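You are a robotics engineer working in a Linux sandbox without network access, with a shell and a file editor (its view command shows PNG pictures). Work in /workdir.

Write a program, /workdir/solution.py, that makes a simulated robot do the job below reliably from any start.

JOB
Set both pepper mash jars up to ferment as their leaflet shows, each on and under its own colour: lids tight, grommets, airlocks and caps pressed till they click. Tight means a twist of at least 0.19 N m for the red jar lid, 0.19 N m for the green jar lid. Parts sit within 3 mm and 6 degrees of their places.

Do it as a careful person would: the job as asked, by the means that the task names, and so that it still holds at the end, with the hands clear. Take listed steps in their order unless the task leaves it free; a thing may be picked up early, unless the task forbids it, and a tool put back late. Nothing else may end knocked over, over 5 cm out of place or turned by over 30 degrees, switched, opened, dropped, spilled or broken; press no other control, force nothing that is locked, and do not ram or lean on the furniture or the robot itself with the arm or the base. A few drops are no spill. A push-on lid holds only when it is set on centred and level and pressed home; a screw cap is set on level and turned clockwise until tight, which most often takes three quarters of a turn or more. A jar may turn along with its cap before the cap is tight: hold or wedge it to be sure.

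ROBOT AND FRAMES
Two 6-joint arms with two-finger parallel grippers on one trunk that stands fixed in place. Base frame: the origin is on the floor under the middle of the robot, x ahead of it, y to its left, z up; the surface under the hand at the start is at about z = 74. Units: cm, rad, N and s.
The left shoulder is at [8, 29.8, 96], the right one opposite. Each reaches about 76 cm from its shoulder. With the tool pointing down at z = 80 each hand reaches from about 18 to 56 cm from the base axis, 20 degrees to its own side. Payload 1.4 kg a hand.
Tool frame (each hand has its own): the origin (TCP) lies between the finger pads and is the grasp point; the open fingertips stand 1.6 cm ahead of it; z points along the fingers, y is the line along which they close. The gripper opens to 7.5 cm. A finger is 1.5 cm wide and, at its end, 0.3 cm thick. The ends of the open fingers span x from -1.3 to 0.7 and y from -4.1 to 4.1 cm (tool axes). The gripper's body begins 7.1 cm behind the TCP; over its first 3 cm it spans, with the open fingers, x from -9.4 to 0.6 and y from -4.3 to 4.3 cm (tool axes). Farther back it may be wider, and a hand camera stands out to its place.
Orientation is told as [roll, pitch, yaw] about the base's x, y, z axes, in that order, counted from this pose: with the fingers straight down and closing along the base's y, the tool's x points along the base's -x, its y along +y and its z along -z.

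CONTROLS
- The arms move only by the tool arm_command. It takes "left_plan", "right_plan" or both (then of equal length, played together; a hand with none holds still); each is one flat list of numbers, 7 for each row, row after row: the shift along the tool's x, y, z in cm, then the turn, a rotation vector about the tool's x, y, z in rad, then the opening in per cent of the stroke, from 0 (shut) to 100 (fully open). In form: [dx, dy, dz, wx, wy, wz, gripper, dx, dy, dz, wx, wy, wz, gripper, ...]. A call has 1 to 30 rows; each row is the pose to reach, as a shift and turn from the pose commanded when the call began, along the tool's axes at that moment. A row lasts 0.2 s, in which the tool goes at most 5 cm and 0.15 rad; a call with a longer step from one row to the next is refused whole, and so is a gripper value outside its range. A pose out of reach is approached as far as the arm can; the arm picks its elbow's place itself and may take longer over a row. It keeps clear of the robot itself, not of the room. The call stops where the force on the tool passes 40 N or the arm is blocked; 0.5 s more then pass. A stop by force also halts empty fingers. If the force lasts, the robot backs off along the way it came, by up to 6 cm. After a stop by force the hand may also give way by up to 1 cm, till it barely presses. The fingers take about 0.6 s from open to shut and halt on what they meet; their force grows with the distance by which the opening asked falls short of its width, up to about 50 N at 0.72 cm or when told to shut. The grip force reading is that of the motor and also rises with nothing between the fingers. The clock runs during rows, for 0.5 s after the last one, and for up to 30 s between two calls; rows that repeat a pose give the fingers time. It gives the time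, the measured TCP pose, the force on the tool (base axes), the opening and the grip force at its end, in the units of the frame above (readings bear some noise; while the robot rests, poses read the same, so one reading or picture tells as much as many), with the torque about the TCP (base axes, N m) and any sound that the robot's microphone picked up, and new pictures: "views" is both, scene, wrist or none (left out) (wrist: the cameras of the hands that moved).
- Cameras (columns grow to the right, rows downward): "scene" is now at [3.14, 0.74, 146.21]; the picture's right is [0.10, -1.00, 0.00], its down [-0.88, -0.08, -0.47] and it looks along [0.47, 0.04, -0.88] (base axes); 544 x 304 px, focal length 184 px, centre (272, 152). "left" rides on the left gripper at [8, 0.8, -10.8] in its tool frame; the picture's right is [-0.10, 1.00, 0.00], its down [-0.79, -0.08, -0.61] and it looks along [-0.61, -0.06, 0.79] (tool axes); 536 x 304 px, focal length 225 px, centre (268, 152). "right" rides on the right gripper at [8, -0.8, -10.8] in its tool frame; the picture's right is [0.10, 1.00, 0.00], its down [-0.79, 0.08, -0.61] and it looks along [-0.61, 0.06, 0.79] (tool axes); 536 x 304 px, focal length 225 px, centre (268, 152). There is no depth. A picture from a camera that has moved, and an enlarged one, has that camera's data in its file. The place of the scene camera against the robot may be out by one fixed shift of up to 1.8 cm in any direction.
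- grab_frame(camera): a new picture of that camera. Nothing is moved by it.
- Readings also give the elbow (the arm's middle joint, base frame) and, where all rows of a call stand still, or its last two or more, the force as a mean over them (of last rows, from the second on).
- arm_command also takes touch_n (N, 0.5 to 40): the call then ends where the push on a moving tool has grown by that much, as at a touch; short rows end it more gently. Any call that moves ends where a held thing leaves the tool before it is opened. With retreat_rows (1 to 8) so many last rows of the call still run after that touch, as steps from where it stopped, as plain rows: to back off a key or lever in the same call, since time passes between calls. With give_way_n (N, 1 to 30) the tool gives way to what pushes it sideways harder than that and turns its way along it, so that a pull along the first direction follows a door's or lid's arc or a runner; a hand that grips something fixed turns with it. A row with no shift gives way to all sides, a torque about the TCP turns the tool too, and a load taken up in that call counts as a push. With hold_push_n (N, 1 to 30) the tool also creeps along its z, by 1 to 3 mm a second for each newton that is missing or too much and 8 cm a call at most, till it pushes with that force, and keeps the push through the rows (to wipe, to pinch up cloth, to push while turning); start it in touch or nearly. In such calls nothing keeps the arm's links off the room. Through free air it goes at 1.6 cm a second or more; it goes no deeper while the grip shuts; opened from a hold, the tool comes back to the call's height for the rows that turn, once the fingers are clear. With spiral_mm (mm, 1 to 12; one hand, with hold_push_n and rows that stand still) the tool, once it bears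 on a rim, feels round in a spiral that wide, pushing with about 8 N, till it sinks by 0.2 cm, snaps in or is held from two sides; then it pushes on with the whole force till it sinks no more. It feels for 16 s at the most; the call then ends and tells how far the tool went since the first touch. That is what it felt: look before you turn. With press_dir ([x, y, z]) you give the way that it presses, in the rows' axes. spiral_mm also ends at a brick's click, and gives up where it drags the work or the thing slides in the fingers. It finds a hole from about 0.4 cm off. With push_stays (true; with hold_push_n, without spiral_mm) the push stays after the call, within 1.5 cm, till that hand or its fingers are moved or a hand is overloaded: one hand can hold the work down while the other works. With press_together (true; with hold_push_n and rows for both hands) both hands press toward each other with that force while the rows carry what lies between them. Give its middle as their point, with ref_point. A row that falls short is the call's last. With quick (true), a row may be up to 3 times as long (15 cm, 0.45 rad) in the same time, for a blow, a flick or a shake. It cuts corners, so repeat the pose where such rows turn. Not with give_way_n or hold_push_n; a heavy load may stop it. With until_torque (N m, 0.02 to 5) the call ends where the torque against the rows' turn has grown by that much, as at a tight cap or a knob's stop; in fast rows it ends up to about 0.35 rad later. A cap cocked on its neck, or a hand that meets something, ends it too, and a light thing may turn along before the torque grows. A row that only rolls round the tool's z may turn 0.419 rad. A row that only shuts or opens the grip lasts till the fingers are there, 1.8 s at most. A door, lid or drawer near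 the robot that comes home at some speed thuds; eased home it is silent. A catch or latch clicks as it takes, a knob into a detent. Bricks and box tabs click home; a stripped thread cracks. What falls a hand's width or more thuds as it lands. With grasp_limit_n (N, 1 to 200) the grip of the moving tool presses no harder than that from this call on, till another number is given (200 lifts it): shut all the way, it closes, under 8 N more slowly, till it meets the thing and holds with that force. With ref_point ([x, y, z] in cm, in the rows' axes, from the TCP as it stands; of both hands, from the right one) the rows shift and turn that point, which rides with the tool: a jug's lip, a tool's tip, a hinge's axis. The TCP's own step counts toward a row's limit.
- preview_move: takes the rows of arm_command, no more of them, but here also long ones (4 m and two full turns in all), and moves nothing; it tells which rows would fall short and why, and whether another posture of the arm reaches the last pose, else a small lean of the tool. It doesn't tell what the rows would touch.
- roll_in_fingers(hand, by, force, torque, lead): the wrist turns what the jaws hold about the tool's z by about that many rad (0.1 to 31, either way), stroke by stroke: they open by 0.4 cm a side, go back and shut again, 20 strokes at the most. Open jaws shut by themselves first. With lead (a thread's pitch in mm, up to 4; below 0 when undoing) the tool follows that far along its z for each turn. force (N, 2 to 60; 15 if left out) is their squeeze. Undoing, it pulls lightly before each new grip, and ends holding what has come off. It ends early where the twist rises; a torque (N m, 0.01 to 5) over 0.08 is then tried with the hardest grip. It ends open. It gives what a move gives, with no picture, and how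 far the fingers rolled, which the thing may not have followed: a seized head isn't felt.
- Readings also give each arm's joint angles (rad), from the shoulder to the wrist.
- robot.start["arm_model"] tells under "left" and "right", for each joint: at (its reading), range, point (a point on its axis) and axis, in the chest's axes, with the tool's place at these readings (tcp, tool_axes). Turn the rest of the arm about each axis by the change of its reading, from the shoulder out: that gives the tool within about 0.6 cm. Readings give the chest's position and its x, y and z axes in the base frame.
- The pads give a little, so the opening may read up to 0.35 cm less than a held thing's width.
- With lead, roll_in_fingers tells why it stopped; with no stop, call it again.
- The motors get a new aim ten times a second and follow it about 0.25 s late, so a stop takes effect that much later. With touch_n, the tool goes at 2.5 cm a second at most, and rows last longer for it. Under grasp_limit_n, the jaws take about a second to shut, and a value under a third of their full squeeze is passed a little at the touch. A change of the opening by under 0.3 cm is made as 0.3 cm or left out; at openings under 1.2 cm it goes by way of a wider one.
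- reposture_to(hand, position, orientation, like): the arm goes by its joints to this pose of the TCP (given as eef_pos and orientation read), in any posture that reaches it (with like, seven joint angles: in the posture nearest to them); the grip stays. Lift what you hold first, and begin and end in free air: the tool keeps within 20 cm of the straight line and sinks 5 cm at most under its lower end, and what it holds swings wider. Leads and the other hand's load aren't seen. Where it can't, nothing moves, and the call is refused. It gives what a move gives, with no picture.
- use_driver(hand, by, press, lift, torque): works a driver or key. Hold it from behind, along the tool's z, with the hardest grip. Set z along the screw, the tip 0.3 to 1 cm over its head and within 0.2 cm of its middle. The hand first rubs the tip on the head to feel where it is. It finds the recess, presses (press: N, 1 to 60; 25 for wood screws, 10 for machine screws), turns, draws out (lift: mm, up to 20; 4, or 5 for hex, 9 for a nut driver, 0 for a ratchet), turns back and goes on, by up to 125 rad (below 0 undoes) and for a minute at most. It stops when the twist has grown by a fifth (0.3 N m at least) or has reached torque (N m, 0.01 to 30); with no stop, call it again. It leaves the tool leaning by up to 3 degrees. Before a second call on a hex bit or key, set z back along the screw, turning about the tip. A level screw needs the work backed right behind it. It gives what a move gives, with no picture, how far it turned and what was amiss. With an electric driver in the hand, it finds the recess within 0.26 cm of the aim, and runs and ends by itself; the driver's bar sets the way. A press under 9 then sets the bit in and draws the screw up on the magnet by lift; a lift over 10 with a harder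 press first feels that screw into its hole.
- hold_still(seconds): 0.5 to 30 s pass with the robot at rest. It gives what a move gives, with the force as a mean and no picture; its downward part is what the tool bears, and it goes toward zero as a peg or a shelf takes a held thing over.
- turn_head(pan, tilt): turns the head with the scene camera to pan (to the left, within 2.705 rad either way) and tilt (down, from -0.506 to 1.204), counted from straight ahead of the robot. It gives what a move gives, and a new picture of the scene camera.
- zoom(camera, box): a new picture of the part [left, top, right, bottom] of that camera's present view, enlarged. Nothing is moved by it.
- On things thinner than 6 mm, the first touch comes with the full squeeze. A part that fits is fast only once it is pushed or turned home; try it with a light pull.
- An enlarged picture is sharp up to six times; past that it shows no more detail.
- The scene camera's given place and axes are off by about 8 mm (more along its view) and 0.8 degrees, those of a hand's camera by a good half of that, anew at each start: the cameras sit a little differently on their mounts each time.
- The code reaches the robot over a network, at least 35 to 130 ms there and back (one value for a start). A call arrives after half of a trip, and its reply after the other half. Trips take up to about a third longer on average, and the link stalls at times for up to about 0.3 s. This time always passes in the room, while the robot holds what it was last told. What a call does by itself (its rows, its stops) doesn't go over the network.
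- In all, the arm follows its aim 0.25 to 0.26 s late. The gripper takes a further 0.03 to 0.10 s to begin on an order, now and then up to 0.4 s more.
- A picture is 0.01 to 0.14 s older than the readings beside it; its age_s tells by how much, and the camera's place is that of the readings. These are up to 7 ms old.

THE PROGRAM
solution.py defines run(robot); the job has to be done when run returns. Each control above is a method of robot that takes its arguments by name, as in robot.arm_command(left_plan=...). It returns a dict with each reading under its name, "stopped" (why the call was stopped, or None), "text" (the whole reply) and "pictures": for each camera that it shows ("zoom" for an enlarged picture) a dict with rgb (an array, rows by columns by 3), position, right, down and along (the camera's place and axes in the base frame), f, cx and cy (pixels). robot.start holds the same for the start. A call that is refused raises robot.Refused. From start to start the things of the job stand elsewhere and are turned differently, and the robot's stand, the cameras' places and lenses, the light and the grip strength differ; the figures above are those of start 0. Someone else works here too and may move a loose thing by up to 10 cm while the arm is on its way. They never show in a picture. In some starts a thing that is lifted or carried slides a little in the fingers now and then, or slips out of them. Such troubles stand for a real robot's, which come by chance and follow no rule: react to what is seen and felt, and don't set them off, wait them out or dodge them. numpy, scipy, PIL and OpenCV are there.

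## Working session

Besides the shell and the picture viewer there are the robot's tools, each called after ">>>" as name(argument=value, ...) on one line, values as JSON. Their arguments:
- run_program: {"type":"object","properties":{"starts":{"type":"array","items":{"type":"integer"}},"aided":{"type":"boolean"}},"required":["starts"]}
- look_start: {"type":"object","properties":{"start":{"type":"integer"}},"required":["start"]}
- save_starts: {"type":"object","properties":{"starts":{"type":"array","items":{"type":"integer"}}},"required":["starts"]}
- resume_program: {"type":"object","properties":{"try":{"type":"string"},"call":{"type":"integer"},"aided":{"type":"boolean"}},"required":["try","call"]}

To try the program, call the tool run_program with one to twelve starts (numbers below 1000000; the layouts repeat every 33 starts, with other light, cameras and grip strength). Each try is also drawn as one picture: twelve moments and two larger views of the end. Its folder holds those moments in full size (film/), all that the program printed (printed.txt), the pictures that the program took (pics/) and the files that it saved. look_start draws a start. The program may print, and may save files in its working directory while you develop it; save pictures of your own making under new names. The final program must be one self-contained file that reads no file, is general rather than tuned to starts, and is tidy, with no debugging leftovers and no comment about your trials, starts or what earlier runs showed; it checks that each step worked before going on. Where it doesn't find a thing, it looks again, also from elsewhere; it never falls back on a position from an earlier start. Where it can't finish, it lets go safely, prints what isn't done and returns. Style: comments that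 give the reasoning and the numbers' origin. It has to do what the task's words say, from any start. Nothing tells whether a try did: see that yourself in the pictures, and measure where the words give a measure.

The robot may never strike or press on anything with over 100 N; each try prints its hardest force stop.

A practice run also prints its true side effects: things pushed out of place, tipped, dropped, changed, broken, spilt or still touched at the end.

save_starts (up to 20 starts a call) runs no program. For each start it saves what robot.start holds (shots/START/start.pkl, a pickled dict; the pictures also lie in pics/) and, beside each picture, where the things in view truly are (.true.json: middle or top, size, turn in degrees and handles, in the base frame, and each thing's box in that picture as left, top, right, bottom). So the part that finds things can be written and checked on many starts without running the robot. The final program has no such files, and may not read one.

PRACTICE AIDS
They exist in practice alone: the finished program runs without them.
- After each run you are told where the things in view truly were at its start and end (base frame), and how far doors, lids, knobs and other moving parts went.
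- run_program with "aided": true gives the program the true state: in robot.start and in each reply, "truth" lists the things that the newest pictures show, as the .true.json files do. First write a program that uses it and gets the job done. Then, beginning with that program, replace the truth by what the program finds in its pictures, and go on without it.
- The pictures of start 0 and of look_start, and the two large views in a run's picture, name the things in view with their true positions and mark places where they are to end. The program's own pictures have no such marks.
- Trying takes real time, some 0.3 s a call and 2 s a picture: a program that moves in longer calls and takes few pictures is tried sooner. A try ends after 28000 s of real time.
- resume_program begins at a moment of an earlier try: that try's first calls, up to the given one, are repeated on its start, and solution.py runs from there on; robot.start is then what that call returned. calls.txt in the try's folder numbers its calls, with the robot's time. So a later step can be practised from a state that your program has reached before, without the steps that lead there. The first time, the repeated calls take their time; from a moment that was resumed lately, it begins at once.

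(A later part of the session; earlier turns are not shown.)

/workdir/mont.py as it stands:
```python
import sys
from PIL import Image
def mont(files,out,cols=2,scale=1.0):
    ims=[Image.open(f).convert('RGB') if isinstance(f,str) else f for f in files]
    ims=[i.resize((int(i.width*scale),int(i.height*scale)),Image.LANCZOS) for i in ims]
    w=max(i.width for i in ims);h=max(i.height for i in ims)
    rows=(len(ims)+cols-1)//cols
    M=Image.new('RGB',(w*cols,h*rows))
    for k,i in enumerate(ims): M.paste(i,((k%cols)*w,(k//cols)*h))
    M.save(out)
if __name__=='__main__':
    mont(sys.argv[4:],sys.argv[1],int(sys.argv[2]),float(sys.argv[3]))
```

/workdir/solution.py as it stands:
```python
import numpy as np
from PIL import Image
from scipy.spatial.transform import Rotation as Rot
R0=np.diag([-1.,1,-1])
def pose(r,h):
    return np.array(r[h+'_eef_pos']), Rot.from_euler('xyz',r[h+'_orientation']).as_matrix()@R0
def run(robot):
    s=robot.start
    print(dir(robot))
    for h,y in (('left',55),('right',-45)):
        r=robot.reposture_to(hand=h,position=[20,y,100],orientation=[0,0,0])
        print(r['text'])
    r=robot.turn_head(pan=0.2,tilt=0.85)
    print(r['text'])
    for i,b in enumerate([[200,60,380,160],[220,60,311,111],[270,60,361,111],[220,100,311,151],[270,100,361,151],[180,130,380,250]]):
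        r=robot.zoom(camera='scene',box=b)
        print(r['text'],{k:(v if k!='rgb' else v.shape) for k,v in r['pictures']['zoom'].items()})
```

View /workdir/tmp/a.png

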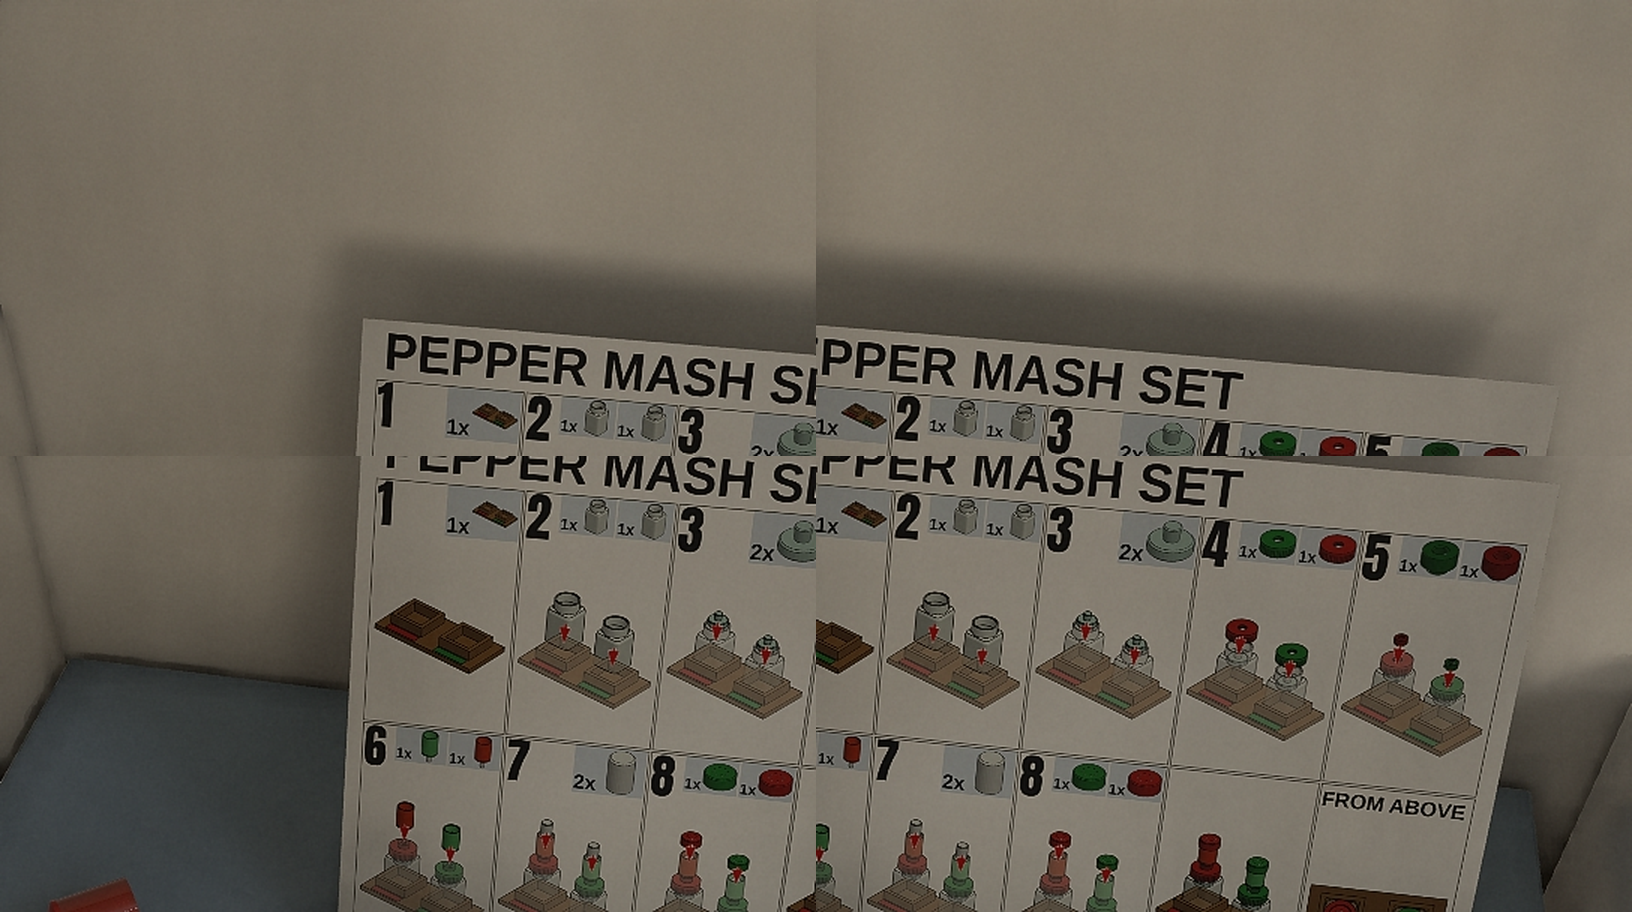

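View /workdir/tmp/b.png

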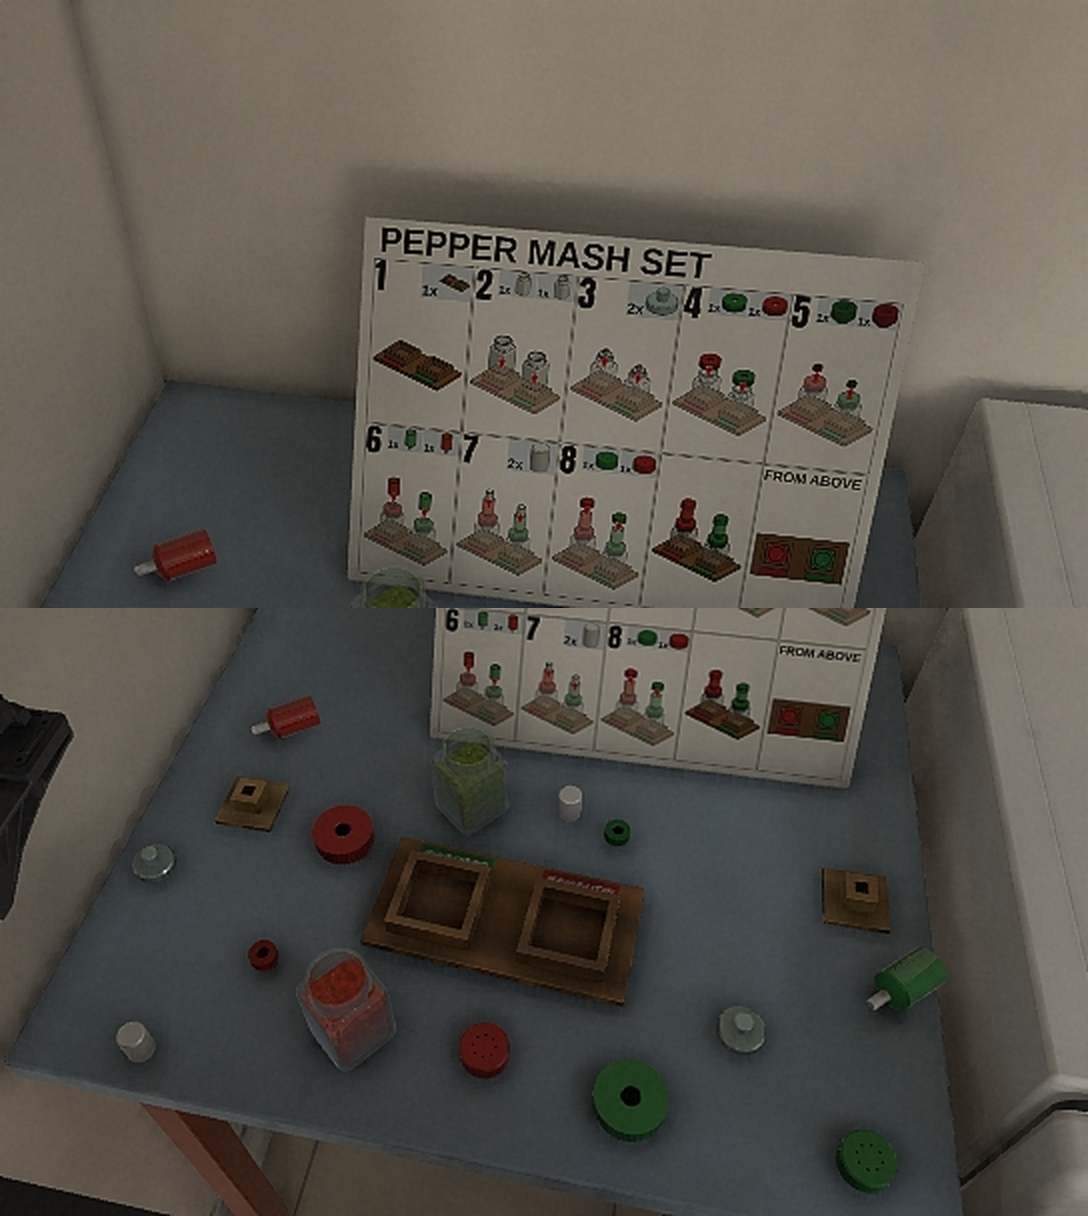

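```bash
cd /workdir; python3 mont.py tmp/a.png 3 1 shots/{2,3,4,5,6,7,8,9,10,11,12,13}/pics/000_scene.png; python3 - <<'E'
import pickle
from PIL import Image
import sys; sys.path.insert(0,'/workdir')
from mont import mont
ims=[Image.fromarray(pickle.load(open(f'/workdir/shots/{s}/start.pkl','rb'))['pictures']['scene']['rgb']) for s in range(2,20)]
mont(ims,'/workdir/tmp/a.png',3,1)
E
```

```text
(no output)
```

View /workdir/tmp/a.png

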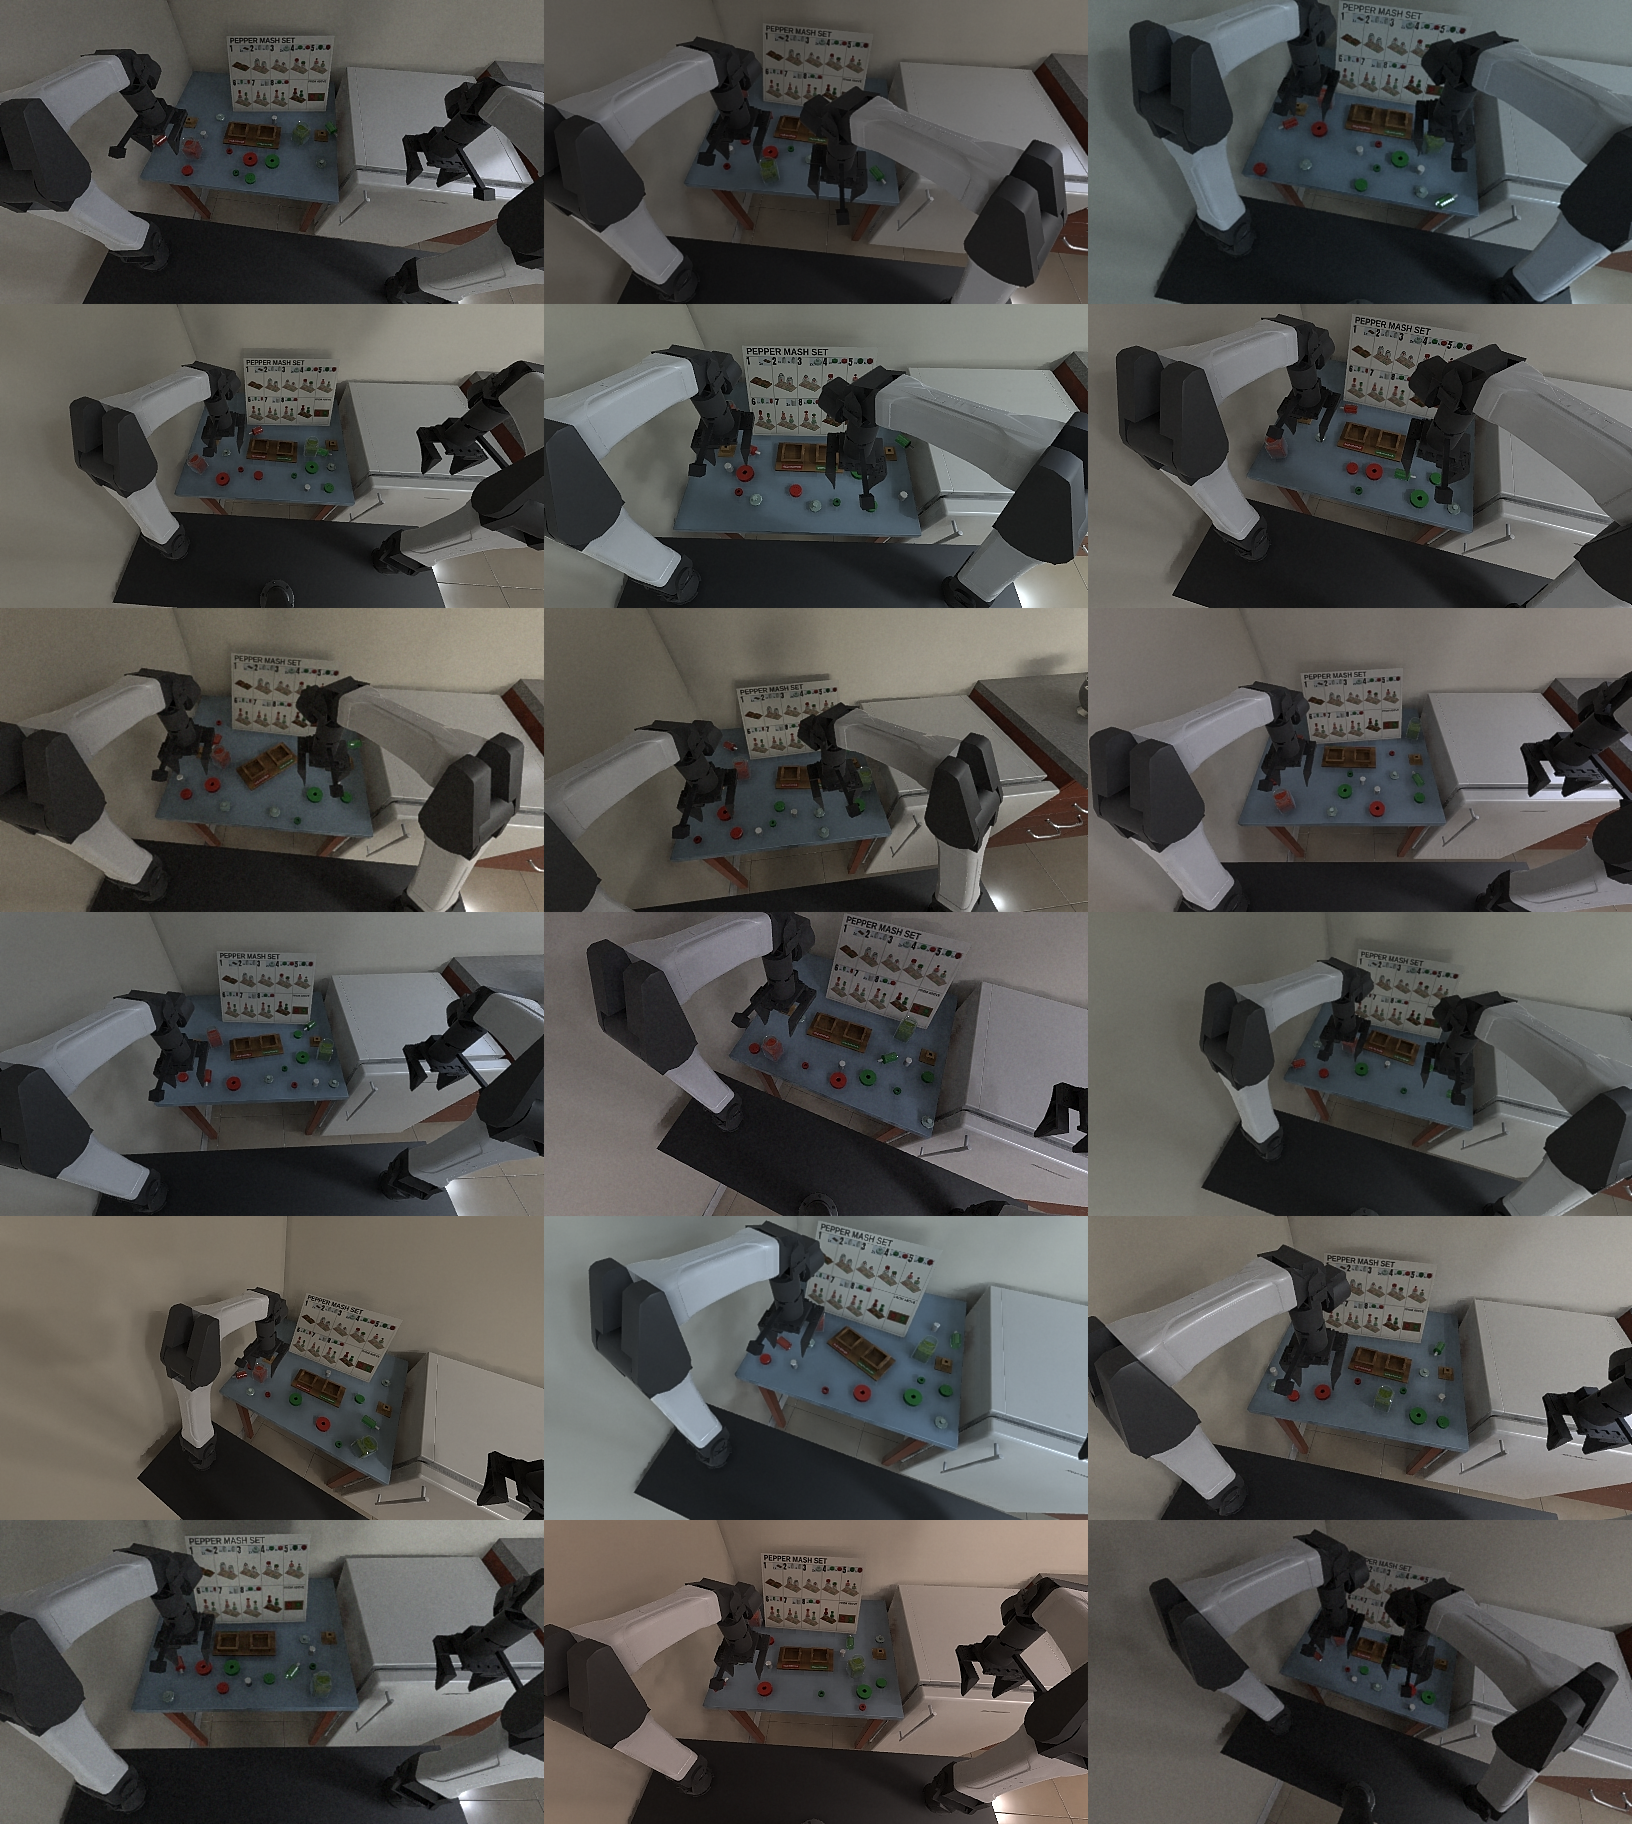

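```bash
cd /workdir; cat > lay.py <<'E'
import json,pickle,numpy as np
from PIL import Image, ImageDraw
def things(s):
    out=[]
    for c in ('scene','left','right'):
        for t in json.load(open(f'/workdir/shots/{s}/pics/000_{c}.true.json'))['things']:
            if not any(o['name']==t['name'] and o['centre']==t['centre'] for o in out): out.append(t)
    return out
if __name__=='__main__':
    S=4;W=90*S;H=70*S
    M=Image.new('RGB',(W*5,H*4),'white');d=ImageDraw.Draw(M)
    names=set()
    for s in range(20):
        ox,oy=(s%5)*W,(s//5)*H
        P=lambda x,y:(ox+(55-y)*S,oy+(90-x)*S)
        d.rectangle([ox,oy,ox+W-1,oy+H-1],outline='black');d.text((ox+3,oy+3),str(s),fill='black')
        for t in things(s):
            n=t['name'];names.add((n,tuple(t['size']),t['tilt'],t['centre'][2]))
            col='red' if 'red' in n else 'green' if 'green' in n else 'blue' if 'glass' in n else 'gray' if 'bell' in n else 'brown'
            x,y,_=t['centre'];a=np.radians(t['yaw']);sx,sy,sz=t['size']
            if t['tilt']>45: sx=sz
            if any(k in n for k in('stand','rack','mash')) or t['tilt']>45:
                c,s_=np.cos(a),np.sin(a)
                d.polygon([P(x+c*i*sx/2-s_*j*sy/2,y+s_*i*sx/2+c*j*sy/2) for i,j in((1,1),(1,-1),(-1,-1),(-1,1))],outline=col)
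                d.line([P(x,y),P(x+c*sx/2,y+s_*sx/2)],fill=col)
            else:
                p=P(x,y);r=sx/2*S;d.ellipse([p[0]-r,p[1]-r,p[0]+r,p[1]+r],outline=col)
        for y in (30,-30):
            p=P(6,y)
            for r in (55,65): d.arc([p[0]-r*S,p[1]-r*S,p[0]+r*S,p[1]+r*S],250,290,fill='orange')
    M.save('tmp/a.png')
    for n in sorted(names): print(n)
E
python3 lay.py
```

```text
('airlock leaflet', (42.0, 19.3, 26.5), 0, 87.3)
('airlock rack', (5.6, 5.6, 2.4), 0, 75.2)
('glass weight', (3.8, 3.8, 2.3), 0, 75.1)
('green airlock', (3.4, 3.4, 6.7), 90, 75.7)
('green airlock cap', (4.0, 4.0, 1.6), 0, 74.8)
('green grommet', (2.4, 2.3, 1.6), 0, 74.8)
('green jar lid', (5.6, 5.5, 1.8), 0, 74.9)
('green mash jar', (5.6, 5.6, 9.2), 0, 78.6)
('jar stand', (23.0, 11.2, 3.2), 0, 75.6)
('red airlock', (3.4, 3.4, 6.7), 90, 75.7)
('red airlock cap', (4.0, 4.0, 1.6), 0, 74.8)
('red grommet', (2.4, 2.3, 1.6), 0, 74.8)
('red jar lid', (5.6, 5.5, 1.8), 0, 74.9)
('red mash jar', (5.6, 5.6, 9.2), 0, 78.6)
('white airlock bell', (2.2, 2.2, 3.0), 0, 75.5)
```

View /workdir/tmp/a.png

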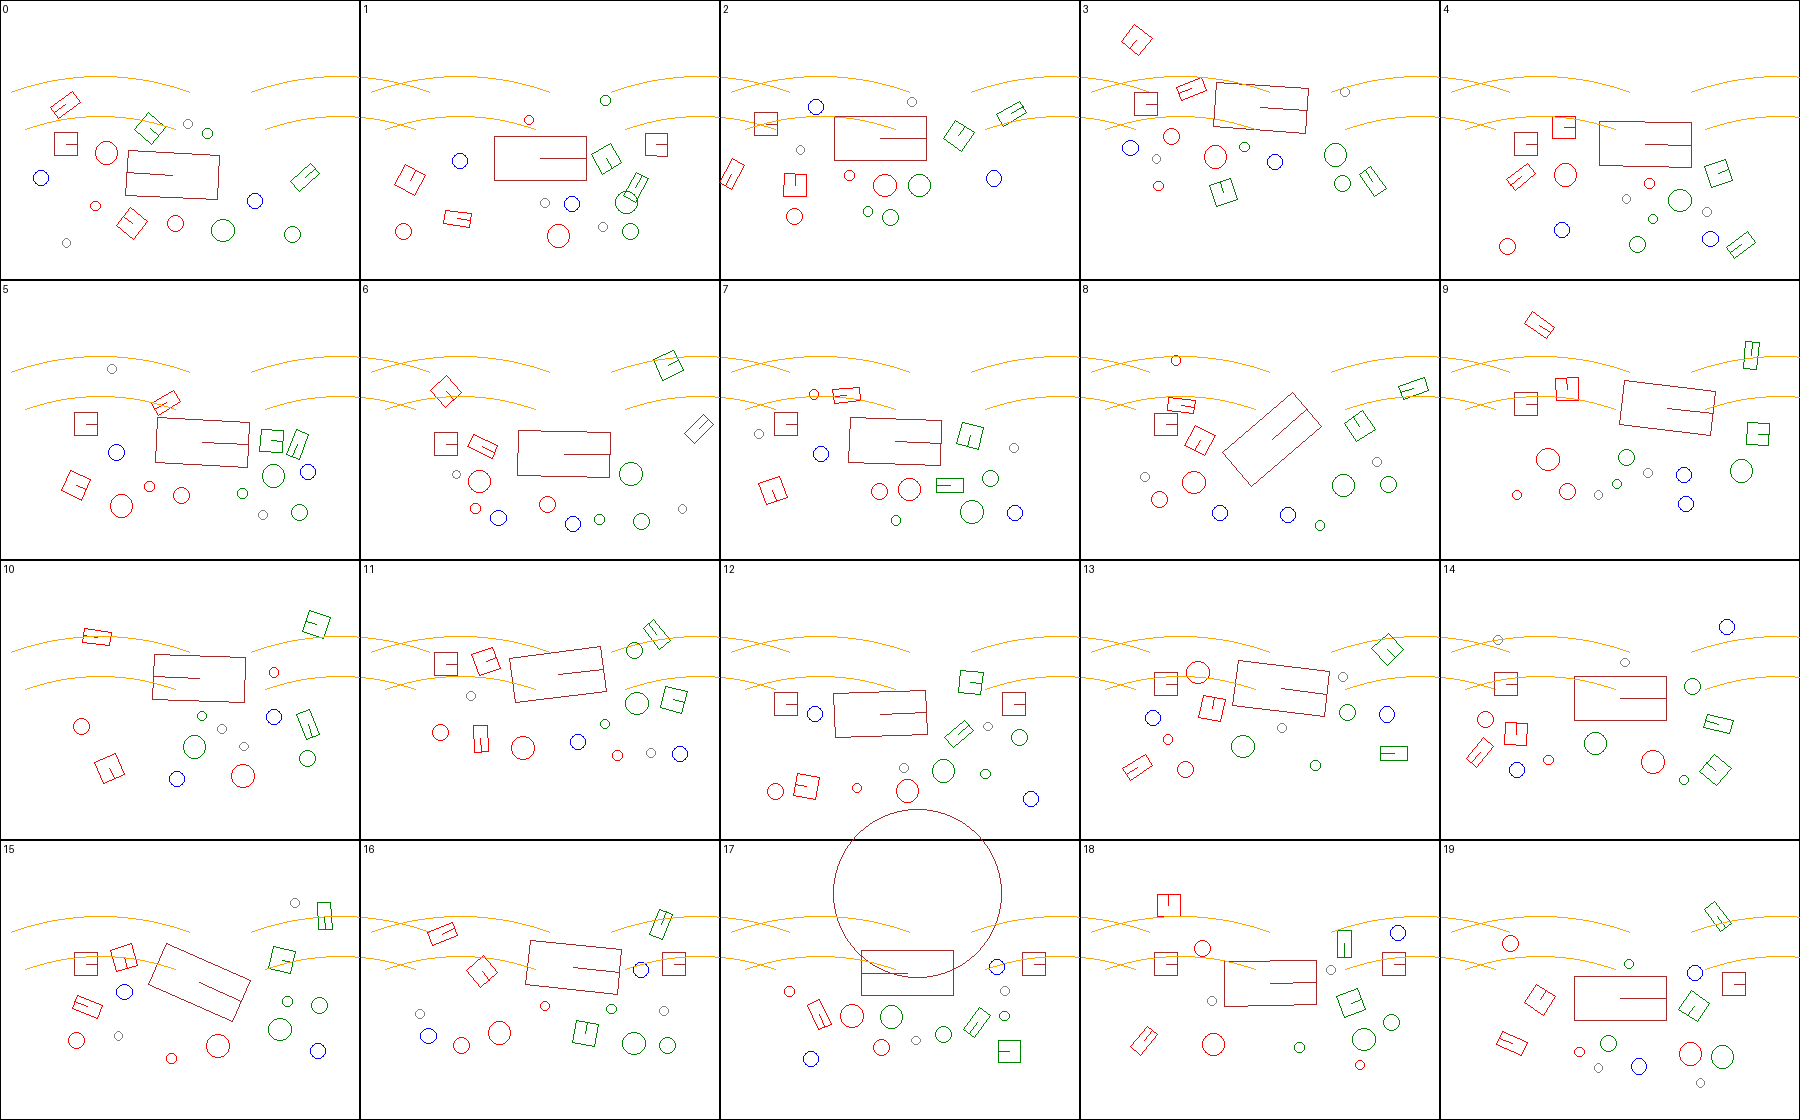

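```bash
cd /workdir
cat > base0.py <<'E'
import numpy as np, time, pickle
from scipy.spatial.transform import Rotation as Rot
R0=np.diag([-1.,1,-1])
def T(R,p):
    M=np.eye(4);M[:3,:3]=R;M[:3,3]=p;return M
def pose(r,h):
    return T(Rot.from_euler('xyz',r[h+'_orientation']).as_matrix()@R0,r[h+'_eef_pos'])
def tool(p,yaw=0,tilt=0):
    return T(Rot.from_euler('z',yaw,degrees=True).as_matrix()@Rot.from_euler('y',-tilt,degrees=True).as_matrix()@R0,p)
class Arm:
    def __init__(s,robot,h):
        s.robot=robot;s.h=h;s.r=robot.start;s.cmd=pose(s.r,h);s.grip=100
    def move(s,G,step=3.0,turn=0.12,hold=0,**kw):
        D=np.linalg.inv(s.cmd)@G
        w=Rot.from_matrix(D[:3,:3]).as_rotvec();d=D[:3,3]
        n=max(1,int(np.ceil(max(np.linalg.norm(d)/step,np.linalg.norm(w)/turn))))
        n=min(n,30-hold)
        rows=[list(d*k/n)+list(w*k/n)+[s.grip] for k in list(range(1,n+1))+[n]*hold]
        s.r=s.robot.arm_command(**{s.h+'_plan':[float(x) for r in rows for x in r]},**kw)
        s.cmd=G.copy()
        if s.r['stopped']:
            print('STOP',s.r['stopped']);s.cmd=pose(s.r,s.h)
        return s.r
    def err(s):
        M=pose(s.r,s.h)
        return np.round(M[:3,3]-s.cmd[:3,3],2),np.round(np.degrees(Rot.from_matrix(M[:3,:3]@s.cmd[:3,:3].T).as_rotvec()),2)
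def zoom_at(robot,cam,pic,p,mag):
    d=np.array(p)-pic['position'];z=d@pic['along']
    u=pic['cx']+pic['f']*(d@pic['right'])/z;v=pic['cy']+pic['f']*(d@pic['down'])/z
    H,W=pic['rgb'].shape[:2];w=W/mag/2;h=H/mag/2
    u=np.clip(u,w,W-w);v=np.clip(v,h,H-h)
    return robot.zoom(camera=cam,box=[int(u-w),int(v-h),int(u+w),int(v+h)])
E
cat base0.py - > solution.py <<'E'
def run(robot):
    L=Arm(robot,'left');R=Arm(robot,'right')
    print(robot.start['truth'] if 'truth' in robot.start else None)
    t0=time.time()
    for A,items in ((R,[((32.4,-0.7,75),0,0),((39.8,-8.8,75),0,0),((31.5,-18.1,75),0,0),((45.6,-21.3,75.7),0,0),((45.6,-21.3,75.7),42,15),((54,-18.5,75),0,20),((30,-20,90),0,0)]),
                    (L,[((34.1,22,82),0,0),((38.5,31.2,75),0,0),((29.2,38.4,75.5),0,0),((46.2,17,80),0,0),((46.2,6,80),-30,20)])):
        for p,yaw,tilt in items:
            G=tool(np.array(p)+[0,0,6],yaw,tilt)
            G2=G.copy();G2[2,3]=max(G[2,3],88)
            A.move(G2)
            r=A.move(G,views='wrist')
            print(p,A.err(),r[A.h+'_contact_force'],time.time()-t0)
            z=zoom_at(robot,A.h,r['pictures'][A.h],p,2.5)
            print(time.time()-t0)
            A.move(G2)
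    print(r['text'])
    print(z.keys())
E
```

```text
(no output)
```

>>> run_program(starts=[0], aided=true)

```text
start 0: the program ran to its end; ended at 51 s after 48 calls; force stops 0; side effects: none; picture: runs/004_start0/film.png
truly, at the start (base frame, cm): jar stand middle [46.2, 11.8, 75.6], turned 87.0 degrees; red mash jar middle [34.1, 22.0, 78.6], turned 52.0 degrees; glass weight middle [45.6, 44.8, 75.1], turned 57.0 degrees; white airlock bell middle [29.2, 38.4, 75.5], turned 110.0 degrees; green mash jar middle [57.9, 17.5, 78.6], turned -130.0 degrees; glass weight middle [39.8, -8.8, 75.1], turned 68.0 degrees; white airlock bell middle [59.0, 8.0, 75.5], turned -70.0 degrees; red jar lid middle [51.8, 28.4, 74.9], turned -168.0 degrees; red grommet middle [38.5, 31.2, 74.8], turned -100.0 degrees; red airlock middle [63.8, 38.6, 75.7], turned 127.0 degrees; red airlock cap middle [34.2, 11.1, 74.8], turned 139.0 degrees; green jar lid middle [32.4, -0.7, 74.9], turned 165.0 degrees; green grommet middle [56.7, 3.1, 74.8], turned 20.0 degrees; green airlock middle [45.6, -21.3, 75.7], turned -48.0 degrees; green airlock cap middle [31.5, -18.1, 74.8], turned -56.0 degrees; airlock rack middle [54.0, 38.5, 75.2], turned -90.0 degrees
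truly, at the end (base frame, cm): jar stand middle [46.2, 11.8, 75.6], turned 87.0 degrees; red mash jar middle [34.1, 22.0, 78.6], turned 52.0 degrees; green mash jar middle [57.9, 17.5, 78.6], turned -130.0 degrees; glass weight middle [39.8, -8.8, 75.1], turned 68.0 degrees; white airlock bell middle [59.0, 8.0, 75.5], turned -70.0 degrees; red jar lid middle [51.8, 28.4, 74.9], turned -168.0 degrees; red airlock middle [63.8, 38.6, 75.7], turned 127.0 degrees; red airlock cap middle [34.2, 11.1, 74.8], turned 139.0 degrees; green jar lid middle [32.4, -0.7, 74.9], turned 165.0 degrees; green grommet middle [56.7, 3.1, 74.8], turned 20.0 degrees; green airlock middle [45.6, -21.3, 75.7], turned -48.0 degrees; green airlock cap middle [31.5, -18.1, 74.8], turned -56.0 degrees; airlock rack middle [54.0, -18.5, 75.2], turned -90.0 degrees; airlock leaflet middle [75.6, 2.8, 87.3], turned -88.0 degrees
90.0, 'tilt': 0, 'foot_top_z': [74.0, 76.4]}]
(32.4, -0.7, 75) (array([0.05, 0.4 , 0.75]), array([ 0.92, -0.52, -0.05])) [0.4, 0.6, 1.6] 2.5295801162719727
2.9962196350097656
(39.8, -8.8, 75) (array([0.19, 0.29, 0.66]), array([ 0.51, -0.8 , -0.17])) [2.7, 1.9, 1.8] 6.413274049758911
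6.886745452880859
(31.5, -18.1, 75) (array([0.26, 0.19, 0.42]), array([ 0.11, -0.8 , -0.11])) [0.3, 0.4, 2.1] 10.782469987869263
11.358193635940552
(45.6, -21.3, 75.7) (array([0.12, 0.07, 0.65]), array([-0.23, -0.92, -0.12])) [0.9, 1.4, 2.2] 14.557290077209473
15.110330581665039
(45.6, -21.3, 75.7) (array([ 0.18, -0.2 ,  0.65]), array([-0.1 , -0.64, -0.42])) [2.3, 0.6, 1.7] 19.58092164993286
20.115622520446777
(54, -18.5, 75) (array([ 0.36, -0.04,  0.96]), array([ 0.49, -0.74,  0.47])) [3.8, 1.1, 2.6] 24.171103477478027
24.70313048362732
(30, -20, 90) (array([ 0.47, -0.1 , -0.14]), array([-0.29, -0.11, -0.29])) [4.4, 0.3, 1.0] 28.660463094711304
29.23119306564331
(34.1, 22, 82) (array([-0.44,  0.28,  0.08]), array([ 0.23,  0.51, -0.4 ])) [-4.4, 1.1, -0.7] 32.34211301803589
32.91403937339783
(38.5, 31.2, 75) (array([ 0.31, -0.08,  0.53]), array([ 0.29, -0.63, -0.06])) [-0.3, 0.3, 1.4] 36.97640681266785
37.427654504776
(29.2, 38.4, 75.5) (array([0.23, 0.12, 0.35]), array([ 0.52, -0.52,  0.  ])) [1.5, -1.1, 2.4] 41.119956970214844
41.54320168495178
(46.2, 17, 80) (array([0.27, 0.16, 0.68]), array([-0.29, -0.92, -0.29])) [3.5, -0.4, 2.5] 46.18677091598511
46.74652123451233
(46.2, 6, 80) (array([ 0.17, -0.01,  0.37]), array([-0.35, -0.06,  0.28])) [3.2, -1.5, 2.0] 49.895925521850586
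50.434163331985474
clock: 49.8
left_eef_pos: [46.37, 5.99, 86.37]
left_orientation: [-0.005, -0.353, -0.517]
left_contact_force: [3.2, -1.5, 2.0]
left_moment: [0.05, 0.07, 0.0]
left_finger_gap: 7.5
left_grasp_force: 0.0
left_joint angles: [0.536, 0.668, 0.0, 1.393, 0.728, 1.573, 0.017]
left_elbow: [21.8, 20.59, 116.69]
right_eef_pos: [30.36, -20.07, 95.82]
right_orientation: [-0.005, 0.0, -0.003]
right_contact_force: [3.1, 1.3, 1.3]
right_moment: [-0.06, -0.07, 0.01]
right_finger_gap: 7.5
right_grasp_force: 0.1
right_joint angles: [0.335, 0.127, 0.0, 1.777, 1.241, 1.576, 0.339]
right_elbow: [11.09, -28.19, 122.18]
left joints allow a turn about the tool's z of: [2.094, -2.094]
chest position: [-0.0, -0.0, 96.01]
chest axes: [[1.0, 0.0, 0.0], [0.0, 1.0, 0.0], [0.0, 0.0, 1.0]]
head pan, tilt: [0.096, 1.08]
dict_keys(['stopped', 'text', '2.49 times; it has an f, cx and cy of its own', 'truth', 'pictures'])
```

```bash
cd /workdir; d=$(ls -d runs/* | tail -1); ls $d/pics | grep png | tr '\n' ' '; python3 mont.py tmp/a.png 3 1 $(ls $d/pics/*_zoom.png); python3 mont.py tmp/b.png 3 1 $(ls $d/pics/*_{left,right}.png | grep -v 000_ | sort | head -12 | sed -n '1p;4p;5p;8p;11p;12p'); cut -c1-300 $d/printed.txt | head -30
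```

```text
000_left.png 000_right.png 000_scene.png 002_right.png 003_zoom.png 007_right.png 008_zoom.png 011_right.png 013_zoom.png 016_right.png 017_zoom.png 021_right.png 022_zoom.png 026_right.png 027_zoom.png 031_right.png 032_zoom.png 035_left.png 036_zoom.png 040_left.png 041_zoom.png 045_left.png 046_zoom.png 050_left.png 051_zoom.png 054_left.png 055_zoom.png [{'name': 'jar stand', 'centre': [46.2, 11.8, 75.6], 'size': [23.0, 11.2, 3.2], 'yaw': 87.0, 'tilt': 0, 'foot_top_z': [74.0, 77.2]}, {'name': 'red mash jar', 'centre': [34.1, 22.0, 78.6], 'size': [5.6, 5.6, 9.2], 'yaw': 52.0, 'tilt': 0, 'foot_top_z': [74.0, 83.2]}, {'name': 'glass weight', 'centre':
(32.4, -0.7, 75) (array([0.05, 0.4 , 0.75]), array([ 0.92, -0.52, -0.05])) [0.4, 0.6, 1.6] 2.5295801162719727
2.9962196350097656
(39.8, -8.8, 75) (array([0.19, 0.29, 0.66]), array([ 0.51, -0.8 , -0.17])) [2.7, 1.9, 1.8] 6.413274049758911
6.886745452880859
(31.5, -18.1, 75) (array([0.26, 0.19, 0.42]), array([ 0.11, -0.8 , -0.11])) [0.3, 0.4, 2.1] 10.782469987869263
11.358193635940552
(45.6, -21.3, 75.7) (array([0.12, 0.07, 0.65]), array([-0.23, -0.92, -0.12])) [0.9, 1.4, 2.2] 14.557290077209473
15.110330581665039
(45.6, -21.3, 75.7) (array([ 0.18, -0.2 ,  0.65]), array([-0.1 , -0.64, -0.42])) [2.3, 0.6, 1.7] 19.58092164993286
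20.115622520446777
(54, -18.5, 75) (array([ 0.36, -0.04,  0.96]), array([ 0.49, -0.74,  0.47])) [3.8, 1.1, 2.6] 24.171103477478027
24.70313048362732
(30, -20, 90) (array([ 0.47, -0.1 , -0.14]), array([-0.29, -0.11, -0.29])) [4.4, 0.3, 1.0] 28.660463094711304
29.23119306564331
(34.1, 22, 82) (array([-0.44,  0.28,  0.08]), array([ 0.23,  0.51, -0.4 ])) [-4.4, 1.1, -0.7] 32.34211301803589
32.91403937339783
(38.5, 31.2, 75) (array([ 0.31, -0.08,  0.53]), array([ 0.29, -0.63, -0.06])) [-0.3, 0.3, 1.4] 36.97640681266785
37.427654504776
(29.2, 38.4, 75.5) (array([0.23, 0.12, 0.35]), array([ 0.52, -0.52,  0.  ])) [1.5, -1.1, 2.4] 41.119956970214844
41.54320168495178
(46.2, 17, 80) (array([0.27, 0.16, 0.68]), array([-0.29, -0.92, -0.29])) [3.5, -0.4, 2.5] 46.18677091598511
46.74652123451233
(46.2, 6, 80) (array([ 0.17, -0.01,  0.37]), array([-0.35, -0.06,  0.28])) [3.2, -1.5, 2.0] 49.895925521850586
50.434163331985474
clock: 49.8
left_eef_pos: [46.37, 5.99, 86.37]
left_orientation: [-0.005, -0.353, -0.517]
left_contact_force: [3.2, -1.5, 2.0]
left_moment: [0.05, 0.07, 0.0]
```

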